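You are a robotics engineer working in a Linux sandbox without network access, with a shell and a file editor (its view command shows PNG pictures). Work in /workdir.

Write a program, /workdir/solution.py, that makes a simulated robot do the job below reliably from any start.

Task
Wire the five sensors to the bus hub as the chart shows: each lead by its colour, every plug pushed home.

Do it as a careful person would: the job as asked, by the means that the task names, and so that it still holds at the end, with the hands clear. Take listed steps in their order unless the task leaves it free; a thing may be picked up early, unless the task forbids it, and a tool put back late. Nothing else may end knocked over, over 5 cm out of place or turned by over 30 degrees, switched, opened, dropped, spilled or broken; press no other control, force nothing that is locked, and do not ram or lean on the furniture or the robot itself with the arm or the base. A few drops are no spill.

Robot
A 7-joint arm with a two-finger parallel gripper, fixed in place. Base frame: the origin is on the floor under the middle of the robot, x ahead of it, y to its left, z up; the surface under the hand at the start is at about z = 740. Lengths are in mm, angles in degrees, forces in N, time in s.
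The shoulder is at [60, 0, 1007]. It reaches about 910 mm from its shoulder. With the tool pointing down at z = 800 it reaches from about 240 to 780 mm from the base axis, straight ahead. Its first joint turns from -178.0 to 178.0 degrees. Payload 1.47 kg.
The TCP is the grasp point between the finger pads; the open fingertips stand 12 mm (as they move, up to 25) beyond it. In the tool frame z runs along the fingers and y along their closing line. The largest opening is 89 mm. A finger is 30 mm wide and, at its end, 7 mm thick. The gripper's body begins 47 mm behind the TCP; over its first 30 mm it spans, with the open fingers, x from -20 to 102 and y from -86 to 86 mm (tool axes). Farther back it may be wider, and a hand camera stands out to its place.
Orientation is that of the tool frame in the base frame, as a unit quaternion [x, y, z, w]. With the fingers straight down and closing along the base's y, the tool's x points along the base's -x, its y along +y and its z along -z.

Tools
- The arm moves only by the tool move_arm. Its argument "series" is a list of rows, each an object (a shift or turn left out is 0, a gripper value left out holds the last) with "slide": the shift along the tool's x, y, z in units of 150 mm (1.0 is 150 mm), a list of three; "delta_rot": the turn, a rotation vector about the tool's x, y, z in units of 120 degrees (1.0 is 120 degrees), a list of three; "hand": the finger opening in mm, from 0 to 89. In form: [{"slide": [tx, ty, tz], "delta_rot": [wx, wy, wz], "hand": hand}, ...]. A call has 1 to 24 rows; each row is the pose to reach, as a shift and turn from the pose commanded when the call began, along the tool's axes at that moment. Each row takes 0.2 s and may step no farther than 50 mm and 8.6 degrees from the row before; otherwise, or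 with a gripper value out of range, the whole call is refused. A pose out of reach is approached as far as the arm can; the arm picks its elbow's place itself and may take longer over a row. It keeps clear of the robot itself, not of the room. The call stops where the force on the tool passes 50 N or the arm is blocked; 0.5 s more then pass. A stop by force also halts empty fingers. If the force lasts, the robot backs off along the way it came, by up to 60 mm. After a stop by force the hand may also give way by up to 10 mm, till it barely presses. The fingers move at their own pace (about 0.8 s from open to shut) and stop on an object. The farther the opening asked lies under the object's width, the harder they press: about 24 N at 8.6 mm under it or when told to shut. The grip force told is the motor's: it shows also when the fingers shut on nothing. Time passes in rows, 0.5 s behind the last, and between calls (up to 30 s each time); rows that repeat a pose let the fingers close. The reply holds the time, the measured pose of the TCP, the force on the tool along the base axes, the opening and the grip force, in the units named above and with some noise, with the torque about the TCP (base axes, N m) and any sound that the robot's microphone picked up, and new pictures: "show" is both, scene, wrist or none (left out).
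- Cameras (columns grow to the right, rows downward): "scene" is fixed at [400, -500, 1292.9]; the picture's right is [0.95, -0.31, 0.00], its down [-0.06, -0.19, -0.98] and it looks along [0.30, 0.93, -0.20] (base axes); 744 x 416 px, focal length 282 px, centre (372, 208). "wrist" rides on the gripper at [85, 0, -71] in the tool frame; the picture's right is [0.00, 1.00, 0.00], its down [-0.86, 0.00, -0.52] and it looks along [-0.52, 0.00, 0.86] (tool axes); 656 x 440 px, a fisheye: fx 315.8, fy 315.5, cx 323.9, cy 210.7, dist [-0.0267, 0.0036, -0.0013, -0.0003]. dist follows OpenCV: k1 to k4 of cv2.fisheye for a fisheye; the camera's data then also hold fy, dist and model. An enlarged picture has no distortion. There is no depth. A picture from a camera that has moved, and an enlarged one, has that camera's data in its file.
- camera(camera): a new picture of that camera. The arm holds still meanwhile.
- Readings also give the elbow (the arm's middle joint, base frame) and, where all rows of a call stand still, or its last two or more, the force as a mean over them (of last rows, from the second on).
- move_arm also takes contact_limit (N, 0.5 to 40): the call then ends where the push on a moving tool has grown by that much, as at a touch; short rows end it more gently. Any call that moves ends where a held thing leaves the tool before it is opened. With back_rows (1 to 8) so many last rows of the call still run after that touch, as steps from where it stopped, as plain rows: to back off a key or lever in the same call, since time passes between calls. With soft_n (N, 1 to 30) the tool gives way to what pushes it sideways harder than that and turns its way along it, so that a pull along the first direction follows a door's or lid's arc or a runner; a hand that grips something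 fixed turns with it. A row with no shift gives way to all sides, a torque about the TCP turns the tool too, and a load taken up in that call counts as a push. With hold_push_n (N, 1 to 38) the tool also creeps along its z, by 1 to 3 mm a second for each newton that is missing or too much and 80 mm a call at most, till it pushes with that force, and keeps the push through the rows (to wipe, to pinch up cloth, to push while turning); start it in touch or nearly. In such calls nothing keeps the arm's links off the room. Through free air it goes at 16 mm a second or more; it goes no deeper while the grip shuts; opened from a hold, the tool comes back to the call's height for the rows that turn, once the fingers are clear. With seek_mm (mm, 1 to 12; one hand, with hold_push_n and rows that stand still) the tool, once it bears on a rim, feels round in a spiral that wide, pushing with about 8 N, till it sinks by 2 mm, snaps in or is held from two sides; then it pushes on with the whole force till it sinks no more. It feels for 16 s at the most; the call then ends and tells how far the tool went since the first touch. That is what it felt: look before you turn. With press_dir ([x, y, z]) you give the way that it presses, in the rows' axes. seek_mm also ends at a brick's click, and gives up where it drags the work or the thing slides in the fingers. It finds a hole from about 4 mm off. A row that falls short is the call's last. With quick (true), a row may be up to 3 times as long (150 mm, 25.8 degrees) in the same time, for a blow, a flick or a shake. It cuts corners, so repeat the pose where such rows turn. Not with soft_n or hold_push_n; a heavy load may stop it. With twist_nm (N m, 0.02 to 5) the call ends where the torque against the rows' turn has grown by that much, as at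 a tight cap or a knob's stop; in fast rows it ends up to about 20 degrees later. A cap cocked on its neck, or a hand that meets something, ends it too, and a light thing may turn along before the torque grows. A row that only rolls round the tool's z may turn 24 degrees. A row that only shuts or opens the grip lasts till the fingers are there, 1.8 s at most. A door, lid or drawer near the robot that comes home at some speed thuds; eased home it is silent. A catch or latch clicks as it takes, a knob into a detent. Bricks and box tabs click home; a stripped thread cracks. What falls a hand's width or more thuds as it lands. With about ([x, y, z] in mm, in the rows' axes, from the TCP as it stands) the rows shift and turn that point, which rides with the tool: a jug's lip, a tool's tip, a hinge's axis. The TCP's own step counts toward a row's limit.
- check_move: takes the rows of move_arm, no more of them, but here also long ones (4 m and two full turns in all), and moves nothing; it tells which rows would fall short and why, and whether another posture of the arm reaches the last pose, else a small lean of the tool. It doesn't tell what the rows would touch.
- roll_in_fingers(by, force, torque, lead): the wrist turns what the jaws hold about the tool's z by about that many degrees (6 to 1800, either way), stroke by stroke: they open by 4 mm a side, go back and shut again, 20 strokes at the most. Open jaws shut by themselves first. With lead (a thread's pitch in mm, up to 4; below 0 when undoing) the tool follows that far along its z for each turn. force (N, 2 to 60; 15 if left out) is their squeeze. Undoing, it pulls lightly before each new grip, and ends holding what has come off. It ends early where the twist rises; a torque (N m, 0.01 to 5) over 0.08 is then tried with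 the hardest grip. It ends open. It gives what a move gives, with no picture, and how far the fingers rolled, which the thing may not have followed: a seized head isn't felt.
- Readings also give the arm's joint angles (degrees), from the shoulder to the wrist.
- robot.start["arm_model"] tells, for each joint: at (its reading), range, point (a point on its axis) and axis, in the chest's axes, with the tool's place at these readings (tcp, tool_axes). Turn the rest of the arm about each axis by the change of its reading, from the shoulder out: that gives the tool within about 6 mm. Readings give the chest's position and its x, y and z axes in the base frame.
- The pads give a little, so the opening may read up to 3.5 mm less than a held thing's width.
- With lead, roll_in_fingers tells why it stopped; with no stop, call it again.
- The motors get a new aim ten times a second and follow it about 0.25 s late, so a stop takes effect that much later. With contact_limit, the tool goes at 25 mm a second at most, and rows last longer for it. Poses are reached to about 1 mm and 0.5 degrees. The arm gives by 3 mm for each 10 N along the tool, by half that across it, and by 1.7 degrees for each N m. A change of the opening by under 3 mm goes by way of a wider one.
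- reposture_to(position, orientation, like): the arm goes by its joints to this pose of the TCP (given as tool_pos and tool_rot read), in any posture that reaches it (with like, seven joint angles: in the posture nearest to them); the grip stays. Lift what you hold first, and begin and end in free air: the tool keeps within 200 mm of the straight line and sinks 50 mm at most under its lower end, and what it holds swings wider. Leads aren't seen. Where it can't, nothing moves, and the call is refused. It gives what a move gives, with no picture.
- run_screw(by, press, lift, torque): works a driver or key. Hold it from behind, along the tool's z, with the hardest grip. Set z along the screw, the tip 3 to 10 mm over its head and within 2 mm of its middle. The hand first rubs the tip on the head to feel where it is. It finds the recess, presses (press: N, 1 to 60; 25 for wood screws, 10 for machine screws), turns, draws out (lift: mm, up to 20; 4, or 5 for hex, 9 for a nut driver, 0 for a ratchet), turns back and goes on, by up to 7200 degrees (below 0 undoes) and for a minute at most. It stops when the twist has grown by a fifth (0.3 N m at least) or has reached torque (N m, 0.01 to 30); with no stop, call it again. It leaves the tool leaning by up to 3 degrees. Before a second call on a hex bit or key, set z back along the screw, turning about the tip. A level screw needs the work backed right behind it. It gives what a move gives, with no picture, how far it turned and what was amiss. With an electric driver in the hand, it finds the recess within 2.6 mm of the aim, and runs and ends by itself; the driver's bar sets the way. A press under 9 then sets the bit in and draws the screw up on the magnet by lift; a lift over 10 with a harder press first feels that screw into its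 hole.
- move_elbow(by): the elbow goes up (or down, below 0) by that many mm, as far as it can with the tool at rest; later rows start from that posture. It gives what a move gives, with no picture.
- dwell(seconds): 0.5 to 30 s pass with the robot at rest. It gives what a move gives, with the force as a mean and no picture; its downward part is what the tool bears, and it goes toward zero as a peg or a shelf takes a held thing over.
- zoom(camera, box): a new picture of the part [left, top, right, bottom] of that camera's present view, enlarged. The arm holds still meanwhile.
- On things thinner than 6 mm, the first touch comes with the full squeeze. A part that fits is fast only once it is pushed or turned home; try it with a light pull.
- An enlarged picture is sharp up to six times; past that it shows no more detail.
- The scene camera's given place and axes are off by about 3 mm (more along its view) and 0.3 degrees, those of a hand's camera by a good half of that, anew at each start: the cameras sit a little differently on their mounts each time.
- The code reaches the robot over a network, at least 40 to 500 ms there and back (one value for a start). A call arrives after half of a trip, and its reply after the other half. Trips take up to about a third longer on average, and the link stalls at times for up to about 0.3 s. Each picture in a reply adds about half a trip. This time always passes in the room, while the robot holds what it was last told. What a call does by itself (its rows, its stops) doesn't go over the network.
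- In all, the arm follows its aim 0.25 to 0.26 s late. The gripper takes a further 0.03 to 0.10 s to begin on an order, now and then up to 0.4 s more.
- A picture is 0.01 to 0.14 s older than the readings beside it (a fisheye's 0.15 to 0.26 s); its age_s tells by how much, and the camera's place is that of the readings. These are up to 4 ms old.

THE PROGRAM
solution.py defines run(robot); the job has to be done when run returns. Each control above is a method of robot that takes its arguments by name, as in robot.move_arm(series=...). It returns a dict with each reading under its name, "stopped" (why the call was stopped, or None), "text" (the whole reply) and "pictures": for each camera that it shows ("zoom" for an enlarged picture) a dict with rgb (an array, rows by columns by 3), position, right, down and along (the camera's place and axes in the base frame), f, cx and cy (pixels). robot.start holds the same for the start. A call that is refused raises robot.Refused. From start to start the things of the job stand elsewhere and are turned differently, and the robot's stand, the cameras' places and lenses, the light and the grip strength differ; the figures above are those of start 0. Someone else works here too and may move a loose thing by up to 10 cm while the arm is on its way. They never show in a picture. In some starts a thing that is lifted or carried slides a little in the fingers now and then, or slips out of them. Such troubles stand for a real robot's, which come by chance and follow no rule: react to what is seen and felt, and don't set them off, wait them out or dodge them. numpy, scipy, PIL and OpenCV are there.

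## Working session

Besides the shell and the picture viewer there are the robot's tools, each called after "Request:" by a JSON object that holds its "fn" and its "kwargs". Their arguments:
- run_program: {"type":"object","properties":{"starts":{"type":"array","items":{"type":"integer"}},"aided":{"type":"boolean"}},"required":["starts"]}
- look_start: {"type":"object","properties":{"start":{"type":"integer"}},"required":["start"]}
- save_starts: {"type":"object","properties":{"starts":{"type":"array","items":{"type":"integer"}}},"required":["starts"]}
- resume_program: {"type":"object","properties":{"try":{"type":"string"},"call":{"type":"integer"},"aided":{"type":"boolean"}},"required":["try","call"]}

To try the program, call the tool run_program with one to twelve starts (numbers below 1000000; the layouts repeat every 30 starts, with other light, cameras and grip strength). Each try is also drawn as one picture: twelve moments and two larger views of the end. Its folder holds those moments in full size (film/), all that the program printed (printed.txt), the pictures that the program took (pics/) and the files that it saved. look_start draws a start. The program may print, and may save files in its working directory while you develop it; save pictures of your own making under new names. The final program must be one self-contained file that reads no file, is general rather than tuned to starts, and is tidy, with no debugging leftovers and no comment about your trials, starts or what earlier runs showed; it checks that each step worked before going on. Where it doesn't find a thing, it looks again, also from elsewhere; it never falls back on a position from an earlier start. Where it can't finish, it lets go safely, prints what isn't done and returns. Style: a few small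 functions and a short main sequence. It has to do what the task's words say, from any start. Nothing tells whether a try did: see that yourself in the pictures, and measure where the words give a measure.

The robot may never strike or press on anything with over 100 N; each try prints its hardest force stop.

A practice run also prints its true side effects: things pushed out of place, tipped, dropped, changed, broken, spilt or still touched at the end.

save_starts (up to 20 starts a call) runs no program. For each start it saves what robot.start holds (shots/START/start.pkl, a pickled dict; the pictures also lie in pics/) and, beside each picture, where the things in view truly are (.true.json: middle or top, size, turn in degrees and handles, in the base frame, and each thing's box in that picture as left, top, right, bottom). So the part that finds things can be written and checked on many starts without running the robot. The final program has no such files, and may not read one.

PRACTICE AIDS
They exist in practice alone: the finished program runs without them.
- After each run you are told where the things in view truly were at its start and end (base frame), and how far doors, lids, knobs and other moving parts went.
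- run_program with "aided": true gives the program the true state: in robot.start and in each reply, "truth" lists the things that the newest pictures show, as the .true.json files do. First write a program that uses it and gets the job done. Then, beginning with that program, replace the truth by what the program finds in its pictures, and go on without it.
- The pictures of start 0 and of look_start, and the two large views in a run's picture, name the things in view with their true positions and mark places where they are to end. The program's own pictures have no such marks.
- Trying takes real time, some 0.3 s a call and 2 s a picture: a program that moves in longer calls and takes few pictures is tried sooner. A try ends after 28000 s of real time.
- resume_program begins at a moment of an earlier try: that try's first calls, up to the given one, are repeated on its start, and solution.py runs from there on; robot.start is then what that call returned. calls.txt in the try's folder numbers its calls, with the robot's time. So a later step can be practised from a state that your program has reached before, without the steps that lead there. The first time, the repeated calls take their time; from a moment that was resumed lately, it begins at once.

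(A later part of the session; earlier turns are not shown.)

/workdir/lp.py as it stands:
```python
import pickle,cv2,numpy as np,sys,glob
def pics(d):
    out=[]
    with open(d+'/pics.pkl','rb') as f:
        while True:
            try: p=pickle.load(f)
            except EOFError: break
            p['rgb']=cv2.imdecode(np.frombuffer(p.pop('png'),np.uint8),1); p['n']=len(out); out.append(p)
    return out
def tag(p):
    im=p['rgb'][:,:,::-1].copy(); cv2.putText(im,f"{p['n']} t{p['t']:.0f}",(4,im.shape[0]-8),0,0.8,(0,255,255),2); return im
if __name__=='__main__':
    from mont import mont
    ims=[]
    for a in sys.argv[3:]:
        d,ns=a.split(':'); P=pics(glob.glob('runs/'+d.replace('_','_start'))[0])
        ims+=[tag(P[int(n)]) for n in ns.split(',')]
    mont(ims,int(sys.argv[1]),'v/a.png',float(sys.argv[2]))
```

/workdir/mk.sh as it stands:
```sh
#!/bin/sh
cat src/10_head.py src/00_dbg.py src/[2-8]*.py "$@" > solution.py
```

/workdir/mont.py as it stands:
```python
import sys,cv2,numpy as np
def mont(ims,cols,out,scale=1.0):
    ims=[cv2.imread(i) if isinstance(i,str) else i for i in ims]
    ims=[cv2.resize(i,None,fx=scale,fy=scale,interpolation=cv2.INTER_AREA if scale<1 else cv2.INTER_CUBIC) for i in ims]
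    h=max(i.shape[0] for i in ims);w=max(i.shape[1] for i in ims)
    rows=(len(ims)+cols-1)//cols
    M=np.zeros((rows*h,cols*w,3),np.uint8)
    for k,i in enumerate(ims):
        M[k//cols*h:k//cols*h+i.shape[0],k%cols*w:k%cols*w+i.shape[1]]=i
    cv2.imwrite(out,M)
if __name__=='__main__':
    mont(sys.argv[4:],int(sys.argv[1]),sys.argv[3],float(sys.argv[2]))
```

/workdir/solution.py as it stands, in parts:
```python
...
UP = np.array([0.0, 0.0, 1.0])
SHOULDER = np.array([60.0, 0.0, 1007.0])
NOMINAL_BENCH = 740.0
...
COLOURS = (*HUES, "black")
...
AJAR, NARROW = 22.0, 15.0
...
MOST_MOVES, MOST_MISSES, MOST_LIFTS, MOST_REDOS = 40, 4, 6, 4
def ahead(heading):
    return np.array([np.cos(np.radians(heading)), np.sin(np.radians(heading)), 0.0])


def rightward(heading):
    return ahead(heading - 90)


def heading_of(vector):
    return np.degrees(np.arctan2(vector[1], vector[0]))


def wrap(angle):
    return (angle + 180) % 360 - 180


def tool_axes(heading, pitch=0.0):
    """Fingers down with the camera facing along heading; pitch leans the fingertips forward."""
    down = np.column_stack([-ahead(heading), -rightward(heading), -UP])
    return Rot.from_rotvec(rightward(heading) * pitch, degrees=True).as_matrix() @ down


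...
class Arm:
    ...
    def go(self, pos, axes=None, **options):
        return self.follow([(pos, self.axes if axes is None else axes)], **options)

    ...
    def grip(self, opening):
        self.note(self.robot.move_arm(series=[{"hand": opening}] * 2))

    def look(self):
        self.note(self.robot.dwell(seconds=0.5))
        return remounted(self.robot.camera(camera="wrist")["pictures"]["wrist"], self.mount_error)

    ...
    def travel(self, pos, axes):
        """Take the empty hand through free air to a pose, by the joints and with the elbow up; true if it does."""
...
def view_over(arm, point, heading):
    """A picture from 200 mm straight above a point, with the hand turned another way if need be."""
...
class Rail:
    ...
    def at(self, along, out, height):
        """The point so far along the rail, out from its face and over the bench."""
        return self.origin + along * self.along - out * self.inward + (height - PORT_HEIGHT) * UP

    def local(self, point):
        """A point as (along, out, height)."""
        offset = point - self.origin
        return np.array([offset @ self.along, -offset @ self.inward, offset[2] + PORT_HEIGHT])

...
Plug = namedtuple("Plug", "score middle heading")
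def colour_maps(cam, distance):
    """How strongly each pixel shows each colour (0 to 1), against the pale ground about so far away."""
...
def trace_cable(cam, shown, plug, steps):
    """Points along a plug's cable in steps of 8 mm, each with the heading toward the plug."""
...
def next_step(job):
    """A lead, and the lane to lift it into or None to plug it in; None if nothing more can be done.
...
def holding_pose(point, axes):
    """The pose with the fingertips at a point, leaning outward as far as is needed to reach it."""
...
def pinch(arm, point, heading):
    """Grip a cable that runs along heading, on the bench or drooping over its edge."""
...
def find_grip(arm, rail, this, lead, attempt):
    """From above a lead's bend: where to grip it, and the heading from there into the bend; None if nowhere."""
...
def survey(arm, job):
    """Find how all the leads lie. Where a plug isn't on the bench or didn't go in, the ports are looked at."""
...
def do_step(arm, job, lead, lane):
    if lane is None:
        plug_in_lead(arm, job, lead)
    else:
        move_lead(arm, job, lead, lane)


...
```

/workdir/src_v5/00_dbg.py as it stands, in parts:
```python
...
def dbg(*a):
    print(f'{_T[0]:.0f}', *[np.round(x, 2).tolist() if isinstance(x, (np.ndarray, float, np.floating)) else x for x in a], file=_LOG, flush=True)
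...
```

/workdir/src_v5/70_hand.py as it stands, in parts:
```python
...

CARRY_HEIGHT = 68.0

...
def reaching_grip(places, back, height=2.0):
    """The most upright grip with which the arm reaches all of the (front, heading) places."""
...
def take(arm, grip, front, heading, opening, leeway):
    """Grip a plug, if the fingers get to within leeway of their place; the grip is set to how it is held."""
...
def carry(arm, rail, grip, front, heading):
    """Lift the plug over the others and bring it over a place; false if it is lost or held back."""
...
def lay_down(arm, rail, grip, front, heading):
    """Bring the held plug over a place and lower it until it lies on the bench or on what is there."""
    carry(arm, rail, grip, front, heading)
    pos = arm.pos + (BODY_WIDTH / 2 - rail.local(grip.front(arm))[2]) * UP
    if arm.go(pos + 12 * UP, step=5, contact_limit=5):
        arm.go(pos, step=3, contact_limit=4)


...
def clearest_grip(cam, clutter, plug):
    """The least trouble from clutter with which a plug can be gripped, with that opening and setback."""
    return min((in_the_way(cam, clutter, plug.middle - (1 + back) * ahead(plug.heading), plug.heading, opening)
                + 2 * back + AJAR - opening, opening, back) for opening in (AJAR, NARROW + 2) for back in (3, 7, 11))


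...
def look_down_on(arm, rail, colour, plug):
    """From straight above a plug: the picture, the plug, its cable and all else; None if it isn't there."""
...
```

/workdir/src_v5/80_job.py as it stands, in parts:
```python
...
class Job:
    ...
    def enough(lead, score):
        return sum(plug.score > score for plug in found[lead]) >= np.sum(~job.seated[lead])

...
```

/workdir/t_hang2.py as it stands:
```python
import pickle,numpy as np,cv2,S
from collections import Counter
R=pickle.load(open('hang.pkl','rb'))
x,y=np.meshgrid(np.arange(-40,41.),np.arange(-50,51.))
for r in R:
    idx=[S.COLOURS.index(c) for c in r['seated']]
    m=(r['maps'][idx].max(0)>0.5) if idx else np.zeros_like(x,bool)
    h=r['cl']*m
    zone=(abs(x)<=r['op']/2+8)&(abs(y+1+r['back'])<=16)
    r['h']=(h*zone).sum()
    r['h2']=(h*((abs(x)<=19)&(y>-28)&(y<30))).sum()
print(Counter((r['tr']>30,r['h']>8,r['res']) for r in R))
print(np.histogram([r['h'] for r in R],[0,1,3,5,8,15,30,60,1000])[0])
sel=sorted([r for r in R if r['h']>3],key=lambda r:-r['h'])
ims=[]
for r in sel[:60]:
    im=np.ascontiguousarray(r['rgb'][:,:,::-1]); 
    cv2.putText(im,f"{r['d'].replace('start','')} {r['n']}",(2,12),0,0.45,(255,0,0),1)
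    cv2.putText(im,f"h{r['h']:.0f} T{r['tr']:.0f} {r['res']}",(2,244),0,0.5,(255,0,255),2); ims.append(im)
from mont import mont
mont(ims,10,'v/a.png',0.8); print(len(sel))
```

Request:
{"fn": "resume_program", "kwargs": {"try": "031_start50012", "call": 334}}

```text
start 50012: the program ran to its end; ended at 837 s after 16 calls; force stops 0; side effects: none; picture: runs/033_start50012/film.png
truly, at the start (base frame, mm): red lead middle [248.0, 485.0, 742.0]; red plug middle [285.0, 610.0, 746.0], turned -26.0 degrees; red plug middle [327.0, 588.0, 746.0], turned -28.0 degrees; yellow lead middle [447.0, 160.0, 742.0]; yellow plug middle [475.0, 286.0, 746.0], turned -23.0 degrees; yellow plug middle [519.0, 268.0, 746.0], turned -23.0 degrees; green lead middle [338.0, 407.0, 742.0]; green plug middle [456.0, 460.0, 746.0], turned -76.0 degrees; green plug middle [467.0, 414.0, 746.0], turned -76.0 degrees; blue lead middle [88.0, 524.0, 742.0]; blue plug middle [178.0, 618.0, 746.0], turned -54.0 degrees; blue plug middle [205.0, 579.0, 746.0], turned -54.0 degrees; black lead middle [295.0, 458.0, 744.0]; black plug middle [392.0, 544.0, 746.0], turned -57.0 degrees; black plug middle [416.0, 507.0, 746.0], turned -60.0 degrees
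truly, at the end (base frame, mm): red lead middle [235.0, 602.0, 760.0]; red plug middle [295.0, 662.0, 772.0], turned -45.0 degrees; red plug middle [352.0, 606.0, 772.0], turned -45.0 degrees; yellow lead middle [369.0, 260.0, 742.0]; yellow plug middle [400.0, 381.0, 746.0], turned -46.0 degrees; yellow plug middle [491.0, 337.0, 746.0], turned -41.0 degrees; green lead middle [329.0, 402.0, 742.0]; green plug middle [451.0, 459.0, 746.0], turned -75.0 degrees; green plug middle [453.0, 411.0, 746.0], turned -74.0 degrees; blue lead middle [45.0, 587.0, 742.0]; blue plug middle [92.0, 705.0, 746.0], turned -51.0 degrees; blue plug middle [159.0, 663.0, 746.0], turned -38.0 degrees; black lead middle [445.0, 184.0, 743.0]; black plug middle [462.0, 292.0, 746.0], turned -40.0 degrees; black plug middle [568.0, 280.0, 746.0], turned -50.0 degrees; orange brush block middle [46.0, 718.0, 777.0], turned -45.0 degrees
t: 811.7
tool_pos: [157.6, 625.8, 828.0]
tool_rot: [0.916, 0.382, 0.113, -0.032]
ft_force: [-0.2, -0.2, 0.1]
ft_torque: [0.01, -0.02, 0.02]
opening: 21.9
grasp_force: 0.1
joint angles: [88.0, 34.0, -5.3, 96.7, -10.2, 40.3, 45.8]
elbow: [72.4, 206.4, 1220.8]
joints allow a turn about the tool's z of: [160.0, -240.0]
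chest position: [0.0, -0.1, 1007.0]
chest axes: [[1.0, 0.0, 0.0], [0.0, 1.0, 0.0], [0.0, 0.0, 1.0]]
True [158.1 626.5 878.5] [-0.2 -0.9 -0.2] 21.9 None 
True [157.9 625.7 928. ] [-0.1 -0.5  0.4] 21.9 None 
True [157.8 625.7 978.2] [ 0.6 -0.3 -0.4] 21.9 None 
True [ 157.6  626.  1028.1] [ 0.1 -0.2 -0.1] 21.9 None 
True [ 157.6  626.  1078.3] [-0.3 -0.5  0.7] 21.9 None
```

```bash
cd /workdir && cp final_v2.py solution.py && cat ex13.py && ls ex*.py && cat ex12.py && sed -n 60,112p src/80_job.py && grep -n -B1 -A8 "def let_go" src/70_hand.py
```

```text
# ---- fault injection for practice only: a pin is slid under a plugged-in cable
_connect = connect; _might = might_hook; _todo = [False, False, False]; _blind = [False]
def might_hook(*a):
    r = _might(*a)
    if _blind[0]:
        _blind[0] = False; return False
    return r
def connect(arm, job, lead, end):
    rail = job.rail; plug = job.loose[lead, end]; here = rail.local(plug.middle)[0]
    others = [(abs(job.ports[l, e] - job.ports[lead, end]), l, e) for l in range(5) if job.seated[l].all() for e in (0, 1)]
    others = [o for o in others if abs(job.ports[o[1], o[2]] - here) < 200 and abs(job.ports[o[1], o[2]] - job.ports[lead].mean()) < 170]
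    if _todo and others and not job.misses[lead].any() and not job.seated[lead].any():
        _, l, e = min(others); a = job.ports[l, e]
        cam = view_over(arm, rail.at(a, 85, 12), rail.heading + 180)
        xs = np.arange(-25, 26.0)
        row = sample(cam, colour_maps(cam, 200)[COLOURS[l]], grid(rail.at(a, 85, 14), rail.along, rail.inward, xs, np.arange(-1, 2.0))).mean(0)
        h = rail.heading + (-55 if here < a else 55)
        front = rail.at(a + xs[row.argmax()], 85, 6) - 6 * ahead(h)
        sight = look_down_on(arm, rail, COLOURS[lead], plug)
        if sight and row.max() > 0.3:
            p = sight[1]; src = p.middle + 14 * ahead(p.heading), p.heading
            grip = reaching_grip([src, (front, h)], 8)
            if take(arm, grip, *src, AJAR, 6):
                lay_down(arm, rail, grip, front - 25 * ahead(h), h)
                arm.go(arm.pos + 25 * ahead(h) + 0.5 * UP, step=5, contact_limit=6)
                job.loose[lead, end] = Plug(1, front - 14 * ahead(h), h)
                _blind[0] = not _todo.pop(0)
                dbg('FAULT under', COLOURS[l], 'blind' if _blind[0] else 'seeing')
            let_go(arm)
    _connect(arm, job, lead, end)
ex1.py
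ex10.py
ex11.py
ex12.py
ex13.py
ex2.py
ex3.py
ex4.py
ex5.py
ex6.py
ex7.py
ex8.py
ex9.py
exbase.py

def run(robot):
    arm=Arm(Spy(robot)); rail=find_rail(arm); arm.dbg_rail=(rail.origin,rail.heading)
    print('rail',np.r_[rail.origin,rail.heading,arm.mount_error].round(2).tolist())
    job=Job(rail,[list(x) for x in ('B1','2D','A3','4E','5C')])
    arm.grip(AJAR)
    for lead,end in np.ndindex(5,2):
        port=job.chart[lead,end]
        print(port, plug_at_port(view_from(arm, rail, PORTS[port], 95, 135, 180, -10), COLOURS[lead], rail, port))
    for port in 'BC31':
        view_from(arm, rail, PORTS[port], 95, 135, 180, -10)
        front=rail.port(port); grip=reaching_grip([(front,rail.heading)],6)
        print(port,'take',take(arm,grip,front,rail.heading,AJAR,4),arm.opening, arm.reply['grasp_force'])
        for limit in (2,3,5,8,12,16,22):
            start=arm.pos
            free=arm.go(arm.pos-12*rail.inward,step=2,contact_limit=limit)
            print('  limit',limit,free,round(stands_out(arm,rail,grip),2),round(arm.force@rail.inward,1),arm.opening,arm.heard,arm.reply['stopped'])
            if free: break
            arm.go(arm.pos + 0.15 * (arm.force @ rail.inward) * rail.inward)
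        arm.go(arm.pos-20*rail.inward,step=5,contact_limit=6)
        let_go(arm)
        view_from(arm, rail, PORTS[port], 95, 135, 180, -10)
        plugs = [job.rail.place(plug.middle) for key, plug in job.loose.items() if key[0] == lead]
        plugs += list(job.ports[lead, job.seated[lead]] + 1j * BODY_LENGTH)
        if plugs or shown.any():
            job.leads[lead] = find_lead(shown, plugs)


def connect(arm, job, lead, end):
    """Take a loose plug to its port; if it doesn't go in, it is laid back."""
    rail, port = job.rail, job.chart[lead, end]
    dbg('=====', COLOURS[lead], end, 14j)  #DBG
    sight = look_down_on(arm, rail, COLOURS[lead], job.loose[lead, end])
    if sight is None:
        dbg('not there')  #DBG
        return
    cam, plug, _, clutter = sight
    trouble, opening, back = clearest_grip(cam, clutter, plug)
    dbg('trouble', trouble, opening, back, 'score', plug.score, 'at', rail.local(plug.middle)[:2], wrap(plug.heading - rail.heading))  #DBG
    if trouble > 30 and job.misses[lead, end] % 2:
        tug_free(arm, rail, *sight, job.misses[lead, end] // 2)
        return
    source = plug.middle + BODY_LENGTH / 2 * ahead(plug.heading), plug.heading
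    target = rail.port(port) - (PIN_LENGTH + 18) * rail.inward, rail.heading
    height = 2.0 if trouble < 40 else 4.5
    grip = reaching_grip([source, target], back, height)
    if take(arm, grip, *source, opening, 8 - height):
        if might_hook(cam, clutter, plug):
            arm.go(arm.pos - 32 * ahead(plug.heading) + 3 * UP, step=5, contact_limit=5)
        if carry(arm, rail, grip, *target) and plug_in(arm, rail, grip, port):
            job.seated[lead, end] = job.home[lead, end] = True
        elif holds_plug(arm):
            lay_down(arm, rail, grip, *source)
    let_go(arm, max(opening, NARROW + 4))


def plug_in_lead(arm, job, lead):
    """Both plugs of a lead, first the one on the side to which the lead has to go."""
    ends = np.flatnonzero(~job.seated[lead])
    rightmost_first = job.ports[lead].mean() > job.leads[lead].plugs.real.mean()
    for count, end in enumerate(ends[::-1] if rightmost_first else ends):
        if count:
            find_plugs(arm, job, [lead], 1)
        if (lead, end) in job.loose:
            connect(arm, job, lead, end)
        if job.seated[lead, end]:
            check_port(arm, job, lead, end)
        if not job.seated[lead, end]:
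            print(f"The {COLOURS[lead]} plug for port {job.chart[lead, end]} didn't go in at this attempt.")
            job.misses[lead, end] += 1
            break


def move_lead(arm, job, lead, lane):
    """Lift a lead into a lane; less high if it is plugged in at one end."""
61-
62:def let_go(arm, opening=AJAR):
63-    """Open the fingers no wider than needed and raise them."""
64-    arm.grip(max(opening, arm.opening + 4))
65-    arm.go(arm.pos + 60 * UP, step=20)
66-    if abs(arm.opening - AJAR) > 2:
67-        arm.grip(AJAR)
68-
69-
70-def carry(arm, rail, grip, front, heading):
```

```bash
cd /workdir && cat >> t_hang2.py <<'E'
sel=sorted([r for r in R if 0.5<r['h']<24],key=lambda r:-r['h'])
ims=[]
for r in sel[:40]:
    im=np.ascontiguousarray(r['rgb'][:,:,::-1]); 
    cv2.putText(im,f"{r['d'].replace('start','')} {r['n']}",(2,12),0,0.45,(255,0,0),1)
    cv2.putText(im,f"h{r['h']:.0f} T{r['tr']:.0f} {r['res']}",(2,244),0,0.5,(255,0,255),2); ims.append(im)
mont(ims,10,'v/a.png',0.75); print(len(sel))
for a,b in zip(R,R[1:]):
    if a['res']=='tug' and int(a['d'][:3])>=19: print(a['d'],a['n'],f"h{a['h']:.0f} T{a['tr']:.0f} ->",(f"h{b['h']:.0f} T{b['tr']:.0f} {b['res']} +{b['n']-a['n']}" if b['col']==a['col'] and b['d']==a['d'] else 'other'))
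E
python t_hang2.py | tail -n +3
```

```text
94
52
019_start162 59 h35 T134 -> h0 T6 snap +5
022_start204 55 h0 T36 -> h0 T26 snap +6
027_start14 50 h0 T54 -> h0 T9 snap +6
029_start16 186 h26 T75 -> h62 T186 snap +6
029_start16 199 h2 T81 -> h0 T40 snap +15
029_start18 126 h85 T202 -> h84 T140 snap +6
029_start46 149 h43 T86 -> h109 T269 fail +14
029_start46 172 h109 T265 -> h0 T7 snap+seek +6
030_start27 90 h0 T87 -> h0 T27 fail +13
030_start7 115 h32 T82 -> h0 T11 fail +7
```

View /workdir/v/a.png

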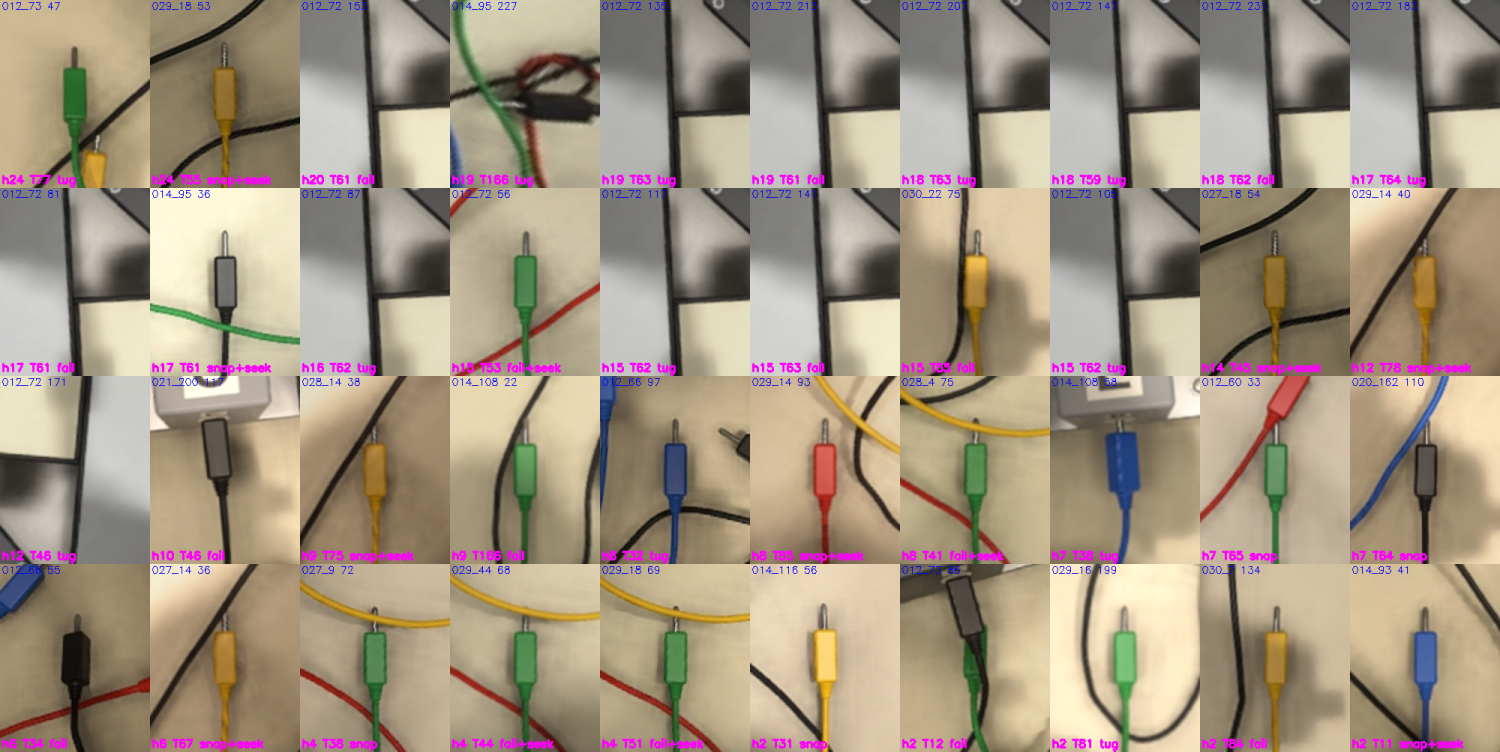

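```bash
cd /workdir && cat > ex14.py <<'E'

# ---- practice only: wind a plugged-in cable round the fingers and see whether it comes off
def wire_up(arm, job):
    rail = job.rail
    while not job.seated.all(1).any():
        survey(arm, job)
        do_step(arm, job, *next_step(job))
    lead = job.seated.all(1).argmax()
    for turn, lift in ((90, 0), (-150, 0), (150, 25), (-200, 25), (200, 0), (-120, 25)):
        survey(arm, job)
        spot = find_grip(arm, rail, lead, job.leads[lead], 0)
        if not spot: continue
        point, heading = spot
        twist = lambda side: min(abs(wrap(heading + side + t - heading_of(point - SHOULDER))) for t in np.linspace(0, turn, 20))
        side = max((90, -90), key=twist)
        if twist(side) < 8: turn = -turn; side = max((90, -90), key=twist)
        h = heading + side
        arm.travel(*holding_pose(point + 110 * UP, tool_axes(h)))
        ok = pinch(arm, point, h)
        if lift: arm.go(arm.pos + 10 * UP + 50 * rail.inward, contact_limit=6)
        arm.grip(12)
        arm.go(arm.pos - lift * 0.3 * UP + 15 * rail.inward, contact_limit=6)
        for k in range(1, 5):
            if not arm.go(arm.pos + 8 * rail.inward, tool_axes(h + turn * k / 4), contact_limit=6): break
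        arm.grip(AJAR)
        arm.go(arm.pos + 60 * UP, step=20)
        print('turn', turn, 'pinched', ok, 'k', k, 'pic', arm.look()['n'], arm.force)
        easier = (450 - np.hypot(*arm.pos[:2])) / 4 * ahead(heading_of(arm.pos))
        free = arm.go(np.r_[arm.pos[:2], NOMINAL_BENCH + 290] + easier, contact_limit=8)
        print('   rise', free, arm.pos, arm.force, 'pic', arm.look()['n'])
        if not free:
            arm.go(arm.pos - 40 * UP, contact_limit=8)
            arm.go(arm.pos, tool_axes(h), contact_limit=8)
            free = arm.go(np.r_[arm.pos[:2], NOMINAL_BENCH + 290], contact_limit=8)
            print('   again', free, arm.pos, arm.force, 'pic', arm.look()['n'])
E
./mk.sh ex14.py && python -c "import ast;ast.parse(open('solution.py').read())"
```

```text
(no output)
```

Request:
{"fn": "run_program", "kwargs": {"starts": [50010,50013]}}

```text
start 50010: the program ran to its end; ended at 676 s after 349 calls; force stops 0; side effects: none; picture: runs/034_start50010/film.png
truly, at the start (base frame, mm): red lead middle [203.0, 510.0, 742.0]; red plug middle [234.0, 636.0, 746.0], turned -24.0 degrees; red plug middle [278.0, 617.0, 746.0], turned -24.0 degrees; yellow lead middle [436.0, 204.0, 742.0]; yellow plug middle [453.0, 333.0, 746.0], turned -18.0 degrees; yellow plug middle [499.0, 318.0, 746.0], turned -18.0 degrees; green lead middle [411.0, 351.0, 742.0]; green plug middle [494.0, 450.0, 746.0], turned -51.0 degrees; green plug middle [525.0, 413.0, 746.0], turned -51.0 degrees; blue lead middle [161.0, 605.0, 742.0]; blue plug middle [183.0, 733.0, 746.0], turned -20.0 degrees; blue plug middle [228.0, 716.0, 746.0], turned -20.0 degrees; black lead middle [344.0, 405.0, 742.0]; black plug middle [397.0, 524.0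, 746.0], turned -35.0 degrees; black plug middle [437.0, 497.0, 746.0], turned -35.0 degrees
truly, at the end (base frame, mm): red lead middle [203.0, 510.0, 742.0]; red plug middle [234.0, 636.0, 746.0], turned -24.0 degrees; red plug middle [278.0, 617.0, 746.0], turned -24.0 degrees; yellow lead middle [436.0, 204.0, 742.0]; yellow plug middle [453.0, 333.0, 746.0], turned -18.0 degrees; yellow plug middle [499.0, 318.0, 746.0], turned -18.0 degrees; green lead middle [15.0, 615.0, 742.0]; green plug middle [69.0, 745.0, 746.0], turned -46.0 degrees; green plug middle [131.0, 672.0, 746.0], turned -34.0 degrees; blue lead middle [161.0, 605.0, 742.0]; blue plug middle [183.0, 733.0, 746.0], turned -20.0 degrees; blue plug middle [228.0, 716.0, 746.0], turned -20.0 degrees; black lead middle [420.0, 434.0, 762.0]; black plug middle [416.0, 543.0, 772.0], turned -45.0 degrees; black plug middle [472.0, 486.0, 772.0], turned -45.0 degrees
turn 90 pinched True k 4 pic 28 [-0.06 -0.25  0.02]
   rise True [ 319.6  382.3 1030.3] [ 0.2 -0.1  0.4] pic 29
turn -150 pinched True k 4 pic 35 [-0.2  -0.15 -0.16]
   rise True [ 318.   399.1 1029.2] [1.1 0.2 0.3] pic 36
turn 150 pinched True k 4 pic 42 [-0.14  0.12 -0.09]
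   rise True [ 377.7  410.9 1030.6] [-0.5  0.8  0.1] pic 43
turn -200 pinched True k 4 pic 49 [-0.09  0.01 -0.2 ]
   rise True [ 382.7  407.4 1030.3] [ 0.   1.4 -0.3] pic 50
turn 200 pinched True k 4 pic 56 [-0.37 -0.09 -0.14]
   rise False [403.9 391.1 892.5] [ 2.   3.4 -3.7] pic 57
   again True [ 402.2  391.  1030.5] [-0.4 -0.1  0. ] pic 58
turn -120 pinched False k 4 pic 64 [0.16 0.12 0.04]
   rise True [ 412.4  404.4 1031.4] [ 0.1  0.3 -0.5] pic 65
Not done: red to B, red to 1, yellow to 2, yellow to D, green to A, green to 3, blue to 4, blue to E

start 50013: the program ran to its end; ended at 526 s after 312 calls; force stops 0; side effects: none; picture: runs/034_start50013/film.png
truly, at the start (base frame, mm): red lead middle [405.0, 246.0, 742.0]; red plug middle [532.0, 274.0, 746.0], turned -88.0 degrees; red plug middle [533.0, 226.0, 746.0], turned -88.0 degrees; yellow lead middle [310.0, -38.0, 742.0]; yellow plug middle [439.0, -48.0, 746.0], turned -105.0 degrees; yellow plug middle [427.0, -94.0, 746.0], turned -105.0 degrees; green lead middle [348.0, 41.0, 742.0]; green plug middle [475.0, 70.0, 746.0], turned -88.0 degrees; green plug middle [476.0, 22.0, 746.0], turned -88.0 degrees; blue lead middle [378.0, 380.0, 742.0]; blue plug middle [507.0, 395.0, 746.0], turned -94.0 degrees; blue plug middle [504.0, 347.0, 746.0], turned -94.0 degrees; black lead middle [424.0, 172.0, 742.0]; black plug middle [554.0, 179.0, 746.0], turned -98.0 degrees; black plug middle [547.0, 131.0, 746.0], turned -98.0 degrees
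truly, at the end (base frame, mm): red lead middle [521.0, 272.0, 765.0]; red plug middle [577.0, 310.0, 772.0], turned -90.0 degrees; red plug middle [578.0, 230.0, 772.0], turned -91.0 degrees; yellow lead middle [310.0, -38.0, 742.0]; yellow plug middle [439.0, -48.0, 746.0], turned -105.0 degrees; yellow plug middle [427.0, -94.0, 746.0], turned -105.0 degrees; green lead middle [348.0, 41.0, 742.0]; green plug middle [475.0, 70.0, 746.0], turned -88.0 degrees; green plug middle [476.0, 22.0, 746.0], turned -88.0 degrees; blue lead middle [380.0, 384.0, 742.0]; blue plug middle [507.0, 398.0, 746.0], turned -92.0 degrees; blue plug middle [506.0, 382.0, 746.0], turned -78.0 degrees; black lead middle [424.0, 172.0, 742.0]; black plug middle [554.0, 179.0, 746.0], turned -98.0 degrees; black plug middle [547.0, 131.0, 746.0], turned -98.0 degrees; orange brush block middle [440.0, 525.0, 777.0], turned -90.0 degrees
turn 90 pinched True k 4 pic 23 [-0.05  0.15 -0.06]
   rise True [ 402.2  271.6 1031.8] [-0.1  0.9  0. ] pic 24
turn -150 pinched True k 4 pic 30 [-0.07 -0.05  0.1 ]
   rise True [ 414.   283.7 1030.8] [-0.1 -0.6 -0.1] pic 31
turn 150 pinched True k 4 pic 37 [-0.21 -0.49  0.16]
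   rise True [ 469.1  242.9 1030. ] [-0.6  0.   0.7] pic 38
turn -200 pinched True k 4 pic 44 [0.11 0.04 0.19]
   rise True [ 493.6  290.7 1030.3] [-0.6 -0.2 -0.3] pic 45
turn 200 pinched True k 4 pic 51 [ 0.01  0.11 -0.02]
   rise True [ 487.2  210.6 1030.5] [-0.6 -0.2 -0.7] pic 52
turn -120 pinched True k 1 pic 58 [ 0.18 -0.09 -0.1 ]
   rise True [ 525.5  255.8 1030.1] [-0.3 -0.1 -0.2] pic 59
Not done: yellow to 2, yellow to D, green to A, green to 3, blue to 4, blue to E, black to 5, black to C
```

```bash
cd /workdir && cp final_v2.py solution.py
```

```text
(no output)
```

```bash
cd /workdir && cmp final_v2.py solution.py && python lp.py 4 0.6 034_50010:35,36,42,43,49,50,56,57,58 034_50013:37,44,51
```

```text
(no output)
```

View /workdir/v/a.png

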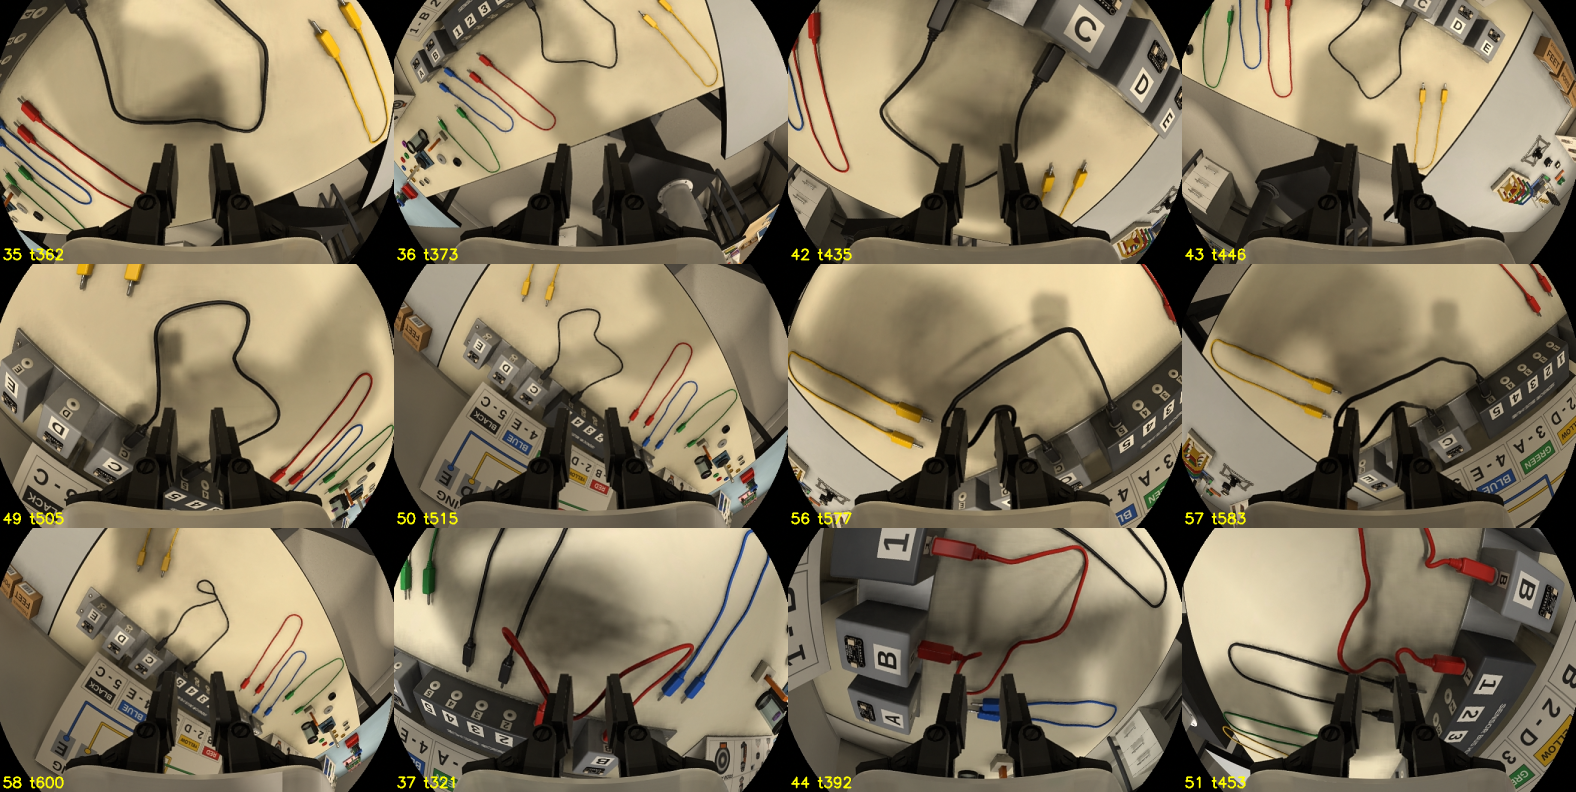

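```bash
cd /workdir && python - <<'E'
import re
p='src/70_hand.py'; s=open(p).read()
old=s[s.index('def let_go('):s.index('def carry(')]
new='''def rise_clear(arm):
    """Raise the empty hand gently until any cable has slid off it; it is turned out of one that holds on."""
    easier = (450 - np.hypot(*arm.pos[:2])) / 4 * ahead(heading_of(arm.pos))
    top = arm.pos + easier + max(NOMINAL_BENCH + CLEAR_HEIGHT - arm.pos[2], 0) * UP
    for turn in (100, -100, -100, 0):
        if arm.go(top, contact_limit=8):
            break
        dbg('HELD', arm.pos, arm.force, arm.reply['stopped'])  #DBG
        arm.go(arm.pos - 20 * UP, Rot.from_rotvec(turn * UP, degrees=True).as_matrix() @ arm.axes, contact_limit=8)


def let_go(arm, opening=AJAR):
    """Open the fingers no wider than needed and take them away."""
    arm.grip(max(opening, arm.opening + 4))
    arm.go(arm.pos + 60 * UP, step=20)
    if abs(arm.opening - AJAR) > 2:
        arm.grip(AJAR)
    rise_clear(arm)


'''
s=s.replace(old,new).replace('CARRY_HEIGHT = 68.0','CARRY_HEIGHT, CLEAR_HEIGHT = 68.0, 290.0')
open(p,'w').write(s)
p='src/80_job.py'; s=open(p).read()
s=s.replace('''    """Take a loose plug to its port; if it doesn't go in, it is laid back."""''','''    """Take a loose plug to its port; if it doesn't go in, it is laid back. Where a cable might get
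    between the fingers, the plug is only drawn clear, unless that has been tried often enough."""''')
s=s.replace('if trouble > 30 and job.misses[lead, end] % 2:','if trouble > 30 and (job.misses[lead, end] + 1) % MOST_MISSES:')
open(p,'w').write(s)
E
diff -r src src_v5 | grep -c '^[<>]'
cat > ex15.py <<'E'

# ---- fault injection for practice only: a plug is laid right beside a plugged-in cable
_connect = connect; _todo = [9, 9, 12]
def connect(arm, job, lead, end):
    rail = job.rail; plug = job.loose[lead, end]; here = rail.local(plug.middle)[0]
    others = [(abs(job.ports[l, e] - job.ports[lead, end]), l, e) for l in range(5) if job.seated[l].all() for e in (0, 1)]
    others = [o for o in others if abs(job.ports[o[1], o[2]] - here) < 220 and abs(job.ports[o[1], o[2]] - job.ports[lead].mean()) < 170]
    if _todo and others and not job.misses[lead].any() and not job.lifts[lead] > 2 and lead not in _seen and (job.seated[lead].any() or (lead + len(_todo)) % 2):
        _, l, e = min(others); a = job.ports[l, e]
        cam = view_over(arm, rail.at(a, 100, 12), rail.heading + 180)
        shown = colour_maps(cam, 200)[COLOURS[l]]
        trace = trace_cable(cam, shown, Plug(1, rail.at(a, 14, 20), rail.heading), 10)
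        point, h = trace[8]
        side = 1 if here > rail.local(point)[0] else -1
        middle = rail.at(*rail.local(point)[:2], 6) + side * _todo[0] * rightward(h)
        front = middle + 14 * ahead(h)
        sight = look_down_on(arm, rail, COLOURS[lead], plug)
        if sight:
            p = sight[1]; src = p.middle + 14 * ahead(p.heading), p.heading
            grip = reaching_grip([src, (front, h)], 5)
            if clearest_grip(sight[0], sight[3], p)[0] < 30 and take(arm, grip, *src, AJAR, 6):
                lay_down(arm, rail, grip, front + side * 25 * rightward(h), h)
                arm.go(arm.pos - side * 25 * rightward(h) + 0.5 * UP, step=5, contact_limit=6)
                job.loose[lead, end] = Plug(1, middle, h)
                dbg('FAULT beside', COLOURS[l], _todo.pop(0)); _seen.add(lead)
                let_go(arm, 17)
    _connect(arm, job, lead, end)
_seen = set()
E
./mk.sh ex15.py && python -c "import ast;ast.parse(open('solution.py').read())"
```

```text
21
```

Request:
{"fn": "run_program", "kwargs": {"starts": [50010,50013,50014,50018,50019,50020]}}

```text
start 50010: the program ran to its end; ended at 1615 s after 752 calls; force stops 0; side effects: none; picture: runs/035_start50010/film.png
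truly, at the start (base frame, mm): red lead middle [203.0, 510.0, 742.0]; red plug middle [234.0, 636.0, 746.0], turned -24.0 degrees; red plug middle [278.0, 617.0, 746.0], turned -24.0 degrees; yellow lead middle [436.0, 204.0, 742.0]; yellow plug middle [453.0, 333.0, 746.0], turned -18.0 degrees; yellow plug middle [499.0, 318.0, 746.0], turned -18.0 degrees; green lead middle [411.0, 351.0, 742.0]; green plug middle [494.0, 450.0, 746.0], turned -51.0 degrees; green plug middle [525.0, 413.0, 746.0], turned -51.0 degrees; blue lead middle [161.0, 605.0, 742.0]; blue plug middle [183.0, 733.0, 746.0], turned -20.0 degrees; blue plug middle [228.0, 716.0, 746.0], turned -20.0 degrees; black lead middle [344.0, 405.0, 742.0]; black plug middle [397.0, 524.0, 746.0], turned -35.0 degrees; black plug middle [437.0, 497.0, 746.0], turned -35.0 degrees
truly, at the end (base frame, mm): red lead middle [195.0, 587.0, 753.0]; red plug middle [260.0, 699.0, 772.0], turned -45.0 degrees; red plug middle [317.0, 642.0, 772.0], turned -45.0 degrees; yellow lead middle [356.0, 450.0, 756.0]; yellow plug middle [341.0, 617.0, 772.0], turned -45.0 degrees; yellow plug middle [522.0, 437.0, 772.0], turned -45.0 degrees; green lead middle [207.0, 589.0, 757.0]; green plug middle [211.0, 748.0, 772.0], turned -45.0 degrees; green plug middle [366.0, 592.0, 772.0], turned -45.0 degrees; blue lead middle [403.0, 402.0, 756.0]; blue plug middle [391.0, 568.0, 772.0], turned -45.0 degrees; blue plug middle [571.0, 388.0, 772.0], turned -45.0 degrees; black lead middle [354.0, 427.0, 752.0]; black plug middle [416.0, 543.0, 772.0], turned -45.0 degrees; black plug middle [472.0, 486.0, 772.0], turned -45.0 degrees
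The yellow plug for port D didn't go in at this attempt.
The yellow plug for port D didn't go in at this attempt.
The yellow plug for port D didn't go in at this attempt.
The red plug for port 1 didn't go in at this attempt.
The red plug for port 1 didn't go in at this attempt.
The green plug for port 3 didn't go in at this attempt.
The green plug for port A didn't go in at this attempt.
All ten plugs are home.

start 50013: the program ran to its end; ended at 1317 s after 657 calls; force stops 0; side effects: none; picture: runs/035_start50013/film.png
truly, at the start (base frame, mm): red lead middle [405.0, 246.0, 742.0]; red plug middle [532.0, 274.0, 746.0], turned -88.0 degrees; red plug middle [533.0, 226.0, 746.0], turned -88.0 degrees; yellow lead middle [310.0, -38.0, 742.0]; yellow plug middle [439.0, -48.0, 746.0], turned -105.0 degrees; yellow plug middle [427.0, -94.0, 746.0], turned -105.0 degrees; green lead middle [348.0, 41.0, 742.0]; green plug middle [475.0, 70.0, 746.0], turned -88.0 degrees; green plug middle [476.0, 22.0, 746.0], turned -88.0 degrees; blue lead middle [378.0, 380.0, 742.0]; blue plug middle [507.0, 395.0, 746.0], turned -94.0 degrees; blue plug middle [504.0, 347.0, 746.0], turned -94.0 degrees; black lead middle [424.0, 172.0, 742.0]; black plug middle [554.0, 179.0, 746.0], turned -98.0 degrees; black plug middle [547.0, 131.0, 746.0], turned -98.0 degrees
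truly, at the end (base frame, mm): red lead middle [452.0, 268.0, 754.0]; red plug middle [578.0, 310.0, 772.0], turned -90.0 degrees; red plug middle [578.0, 230.0, 772.0], turned -90.0 degrees; yellow lead middle [470.0, 68.0, 757.0]; yellow plug middle [578.0, 195.0, 772.0], turned -90.0 degrees; yellow plug middle [578.0, -60.0, 772.0], turned -90.0 degrees; green lead middle [463.0, 268.0, 758.0]; green plug middle [578.0, 380.0, 772.0], turned -90.0 degrees; green plug middle [578.0, 160.0, 772.0], turned -90.0 degrees; blue lead middle [469.0, -2.0, 757.0]; blue plug middle [578.0, 125.0, 772.0], turned -90.0 degrees; blue plug middle [578.0, -130.0, 772.0], turned -90.0 degrees; black lead middle [453.0, 50.0, 753.0]; black plug middle [578.0, 90.0, 772.0], turned -90.0 degrees; black plug middle [578.0, 10.0, 772.0], turned -90.0 degrees
The yellow plug for port D didn't go in at this attempt.
The yellow plug for port D didn't go in at this attempt.
The green plug for port A didn't go in at this attempt.
The blue plug for port E didn't go in at this attempt.
All ten plugs are home.

start 50014: the program ran to its end; ended at 2284 s after 959 calls; force stops 0; side effects: none; picture: runs/035_start50014/film.png
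truly, at the start (base frame, mm): red lead middle [267.0, 273.0, 742.0]; red plug middle [298.0, 399.0, 746.0], turned -25.0 degrees; red plug middle [342.0, 378.0, 746.0], turned -25.0 degrees; yellow lead middle [529.0, 132.0, 742.0]; yellow plug middle [604.0, 238.0, 746.0], turned -46.0 degrees; yellow plug middle [638.0, 204.0, 746.0], turned -46.0 degrees; green lead middle [420.0, 241.0, 742.0]; green plug middle [498.0, 345.0, 746.0], turned -47.0 degrees; green plug middle [530.0, 310.0, 746.0], turned -47.0 degrees; blue lead middle [156.0, 406.0, 742.0]; blue plug middle [211.0, 523.0, 746.0], turned -36.0 degrees; blue plug middle [250.0, 495.0, 746.0], turned -36.0 degrees; black lead middle [337.0, 342.0, 743.0]; black plug middle [419.0, 441.0, 746.0], turned -52.0 degrees; black plug middle [449.0, 403.0, 746.0], turned -52.0 degrees
truly, at the end (base frame, mm): red lead middle [268.0, 445.0, 752.0]; red plug middle [331.0, 557.0, 772.0], turned -45.0 degrees; red plug middle [387.0, 501.0, 772.0], turned -45.0 degrees; yellow lead middle [426.0, 309.0, 757.0]; yellow plug middle [412.0, 476.0, 772.0], turned -45.0 degrees; yellow plug middle [592.0, 296.0, 772.0], turned -45.0 degrees; green lead middle [278.0, 448.0, 758.0]; green plug middle [281.0, 607.0, 772.0], turned -45.0 degrees; green plug middle [437.0, 451.0, 772.0], turned -46.0 degrees; blue lead middle [474.0, 260.0, 756.0]; blue plug middle [462.0, 426.0, 772.0], turned -45.0 degrees; blue plug middle [642.0, 246.0, 772.0], turned -45.0 degrees; black lead middle [428.0, 285.0, 752.0]; black plug middle [486.0, 402.0, 772.0], turned -45.0 degrees; black plug middle [543.0, 345.0, 772.0], turned -45.0 degrees
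The yellow plug for port D didn't go in at this attempt.
The yellow plug for port D didn't go in at this attempt.
The green plug for port A didn't go in at this attempt.
The green plug for port A didn't go in at this attempt.
The green plug for port A didn't go in at this attempt.
The green plug for port A didn't go in at this attempt.
The blue plug for port E didn't go in at this attempt.
All ten plugs are home.

start 50018: the program ran to its end; ended at 1363 s after 700 calls; force stops 0; side effects: none; picture: runs/035_start50018/film.png
truly, at the start (base frame, mm): red lead middle [440.0, 211.0, 743.0]; red plug middle [566.0, 186.0, 746.0], turned -117.0 degrees; red plug middle [548.0, 140.0, 746.0], turned -107.0 degrees; yellow lead middle [356.0, -217.0, 742.0]; yellow plug middle [462.0, -142.0, 746.0], turned -65.0 degrees; yellow plug middle [482.0, -186.0, 746.0], turned -65.0 degrees; green lead middle [368.0, -99.0, 742.0]; green plug middle [484.0, -40.0, 746.0], turned -74.0 degrees; green plug middle [497.0, -86.0, 746.0], turned -74.0 degrees; blue lead middle [439.0, 189.0, 744.0]; blue plug middle [530.0, 285.0, 746.0], turned -59.0 degrees; blue plug middle [556.0, 242.0, 746.0], turned -52.0 degrees; black lead middle [364.0, 2.0, 742.0]; black plug middle [477.0, 67.0, 746.0], turned -71.0 degrees; black plug middle [493.0, 21.0, 746.0], turned -71.0 degrees; orange brush block middle [440.0, 425.0, 777.0], turned -90.0 degrees
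truly, at the end (base frame, mm): red lead middle [455.0, 171.0, 752.0]; red plug middle [578.0, 210.0, 772.0], turned -90.0 degrees; red plug middle [578.0, 130.0, 772.0], turned -90.0 degrees; yellow lead middle [470.0, -33.0, 756.0]; yellow plug middle [578.0, 95.0, 772.0], turned -90.0 degrees; yellow plug middle [577.0, -160.0, 772.0], turned -90.0 degrees; green lead middle [463.0, 170.0, 756.0]; green plug middle [578.0, 280.0, 772.0], turned -90.0 degrees; green plug middle [578.0, 60.0, 772.0], turned -90.0 degrees; blue lead middle [469.0, -102.0, 756.0]; blue plug middle [578.0, 25.0, 772.0], turned -90.0 degrees; blue plug middle [578.0, -230.0, 772.0], turned -90.0 degrees; black lead middle [453.0, -52.0, 752.0]; black plug middle [578.0, -10.0, 772.0], turned -90.0 degrees; black plug middle [578.0, -90.0, 772.0], turned -90.0 degrees
The yellow plug for port D didn't go in at this attempt.
The yellow plug for port D didn't go in at this attempt.
The red plug for port B didn't go in at this attempt.
The red plug for port B didn't go in at this attempt.
The green plug for port 3 didn't go in at this attempt.
All ten plugs are home.

start 50019: the program ran to its end; ended at 1382 s after 676 calls; force stops 0; side effects: none; picture: runs/035_start50019/film.png
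truly, at the start (base frame, mm): red lead middle [279.0, 343.0, 742.0]; red plug middle [332.0, 464.0, 746.0], turned -32.0 degrees; red plug middle [366.0, 434.0, 746.0], turned -35.0 degrees; yellow lead middle [467.0, 204.0, 742.0]; yellow plug middle [566.0, 289.0, 746.0], turned -60.0 degrees; yellow plug middle [590.0, 247.0, 746.0], turned -60.0 degrees; green lead middle [320.0, 231.0, 742.0]; green plug middle [431.0, 298.0, 746.0], turned -69.0 degrees; green plug middle [448.0, 253.0, 746.0], turned -69.0 degrees; blue lead middle [144.0, 507.0, 742.0]; blue plug middle [226.0, 607.0, 746.0], turned -50.0 degrees; blue plug middle [257.0, 571.0, 746.0], turned -50.0 degrees; black lead middle [359.0, 311.0, 743.0]; black plug middle [460.0, 395.0, 746.0], turned -58.0 degrees; black plug middle [481.0, 352.0, 746.0], turned -66.0 degrees
truly, at the end (base frame, mm): red lead middle [273.0, 438.0, 754.0]; red plug middle [331.0, 557.0, 772.0], turned -45.0 degrees; red plug middle [387.0, 501.0, 772.0], turned -45.0 degrees; yellow lead middle [426.0, 309.0, 757.0]; yellow plug middle [412.0, 476.0, 772.0], turned -45.0 degrees; yellow plug middle [592.0, 295.0, 772.0], turned -45.0 degrees; green lead middle [279.0, 446.0, 757.0]; green plug middle [281.0, 607.0, 772.0], turned -45.0 degrees; green plug middle [437.0, 451.0, 772.0], turned -45.0 degrees; blue lead middle [474.0, 260.0, 755.0]; blue plug middle [462.0, 426.0, 772.0], turned -45.0 degrees; blue plug middle [642.0, 246.0, 772.0], turned -45.0 degrees; black lead middle [426.0, 285.0, 753.0]; black plug middle [486.0, 402.0, 772.0], turned -45.0 degrees; black plug middle [543.0, 345.0, 772.0], turned -45.0 degrees
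The yellow plug for port D didn't go in at this attempt.
The yellow plug for port D didn't go in at this attempt.
The green plug for port A didn't go in at this attempt.
The blue plug for port E didn't go in at this attempt.
All ten plugs are home.

start 50020: the program ran to its end; ended at 1691 s after 748 calls; force stops 0; side effects: none; picture: runs/035_start50020/film.png
truly, at the start (base frame, mm): red lead middle [150.0, 541.0, 746.0]; red plug middle [253.0, 617.0, 746.0], turned -63.0 degrees; red plug middle [275.0, 575.0, 746.0], turned -63.0 degrees; yellow lead middle [414.0, 248.0, 742.0]; yellow plug middle [466.0, 367.0, 746.0], turned -34.0 degrees; yellow plug middle [506.0, 339.0, 746.0], turned -34.0 degrees; green lead middle [288.0, 391.0, 742.0]; green plug middle [385.0, 480.0, 746.0], turned -61.0 degrees; green plug middle [408.0, 438.0, 746.0], turned -61.0 degrees; blue lead middle [41.0, 498.0, 742.0]; blue plug middle [109.0, 608.0, 746.0], turned -42.0 degrees; blue plug middle [145.0, 576.0, 746.0], turned -42.0 degrees; black lead middle [160.0, 407.0, 742.0]; black plug middle [270.0, 476.0, 746.0], turned -68.0 degrees; black plug middle [288.0, 432.0, 746.0], turned -68.0 degrees; knurled ring nut middle [-103.0, 661.0, 746.0], turned -45.0 degrees
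truly, at the end (base frame, mm): red lead middle [165.0, 555.0, 762.0]; red plug middle [225.0, 663.0, 772.0], turned -45.0 degrees; red plug middle [281.0, 607.0, 772.0], turned -45.0 degrees; yellow lead middle [318.0, 416.0, 758.0]; yellow plug middle [306.0, 582.0, 772.0], turned -45.0 degrees; yellow plug middle [486.0, 402.0, 772.0], turned -45.0 degrees; green lead middle [171.0, 555.0, 757.0]; green plug middle [175.0, 713.0, 772.0], turned -45.0 degrees; green plug middle [331.0, 557.0, 772.0], turned -45.0 degrees; blue lead middle [367.0, 367.0, 756.0]; blue plug middle [356.0, 532.0, 772.0], turned -45.0 degrees; blue plug middle [536.0, 352.0, 772.0], turned -45.0 degrees; black lead middle [319.0, 392.0, 753.0]; black plug middle [380.0, 508.0, 772.0], turned -45.0 degrees; black plug middle [437.0, 451.0, 772.0], turned -45.0 degrees
The green plug for port 3 didn't go in at this attempt.
The yellow plug for port 2 didn't go in at this attempt.
All ten plugs are home.
```

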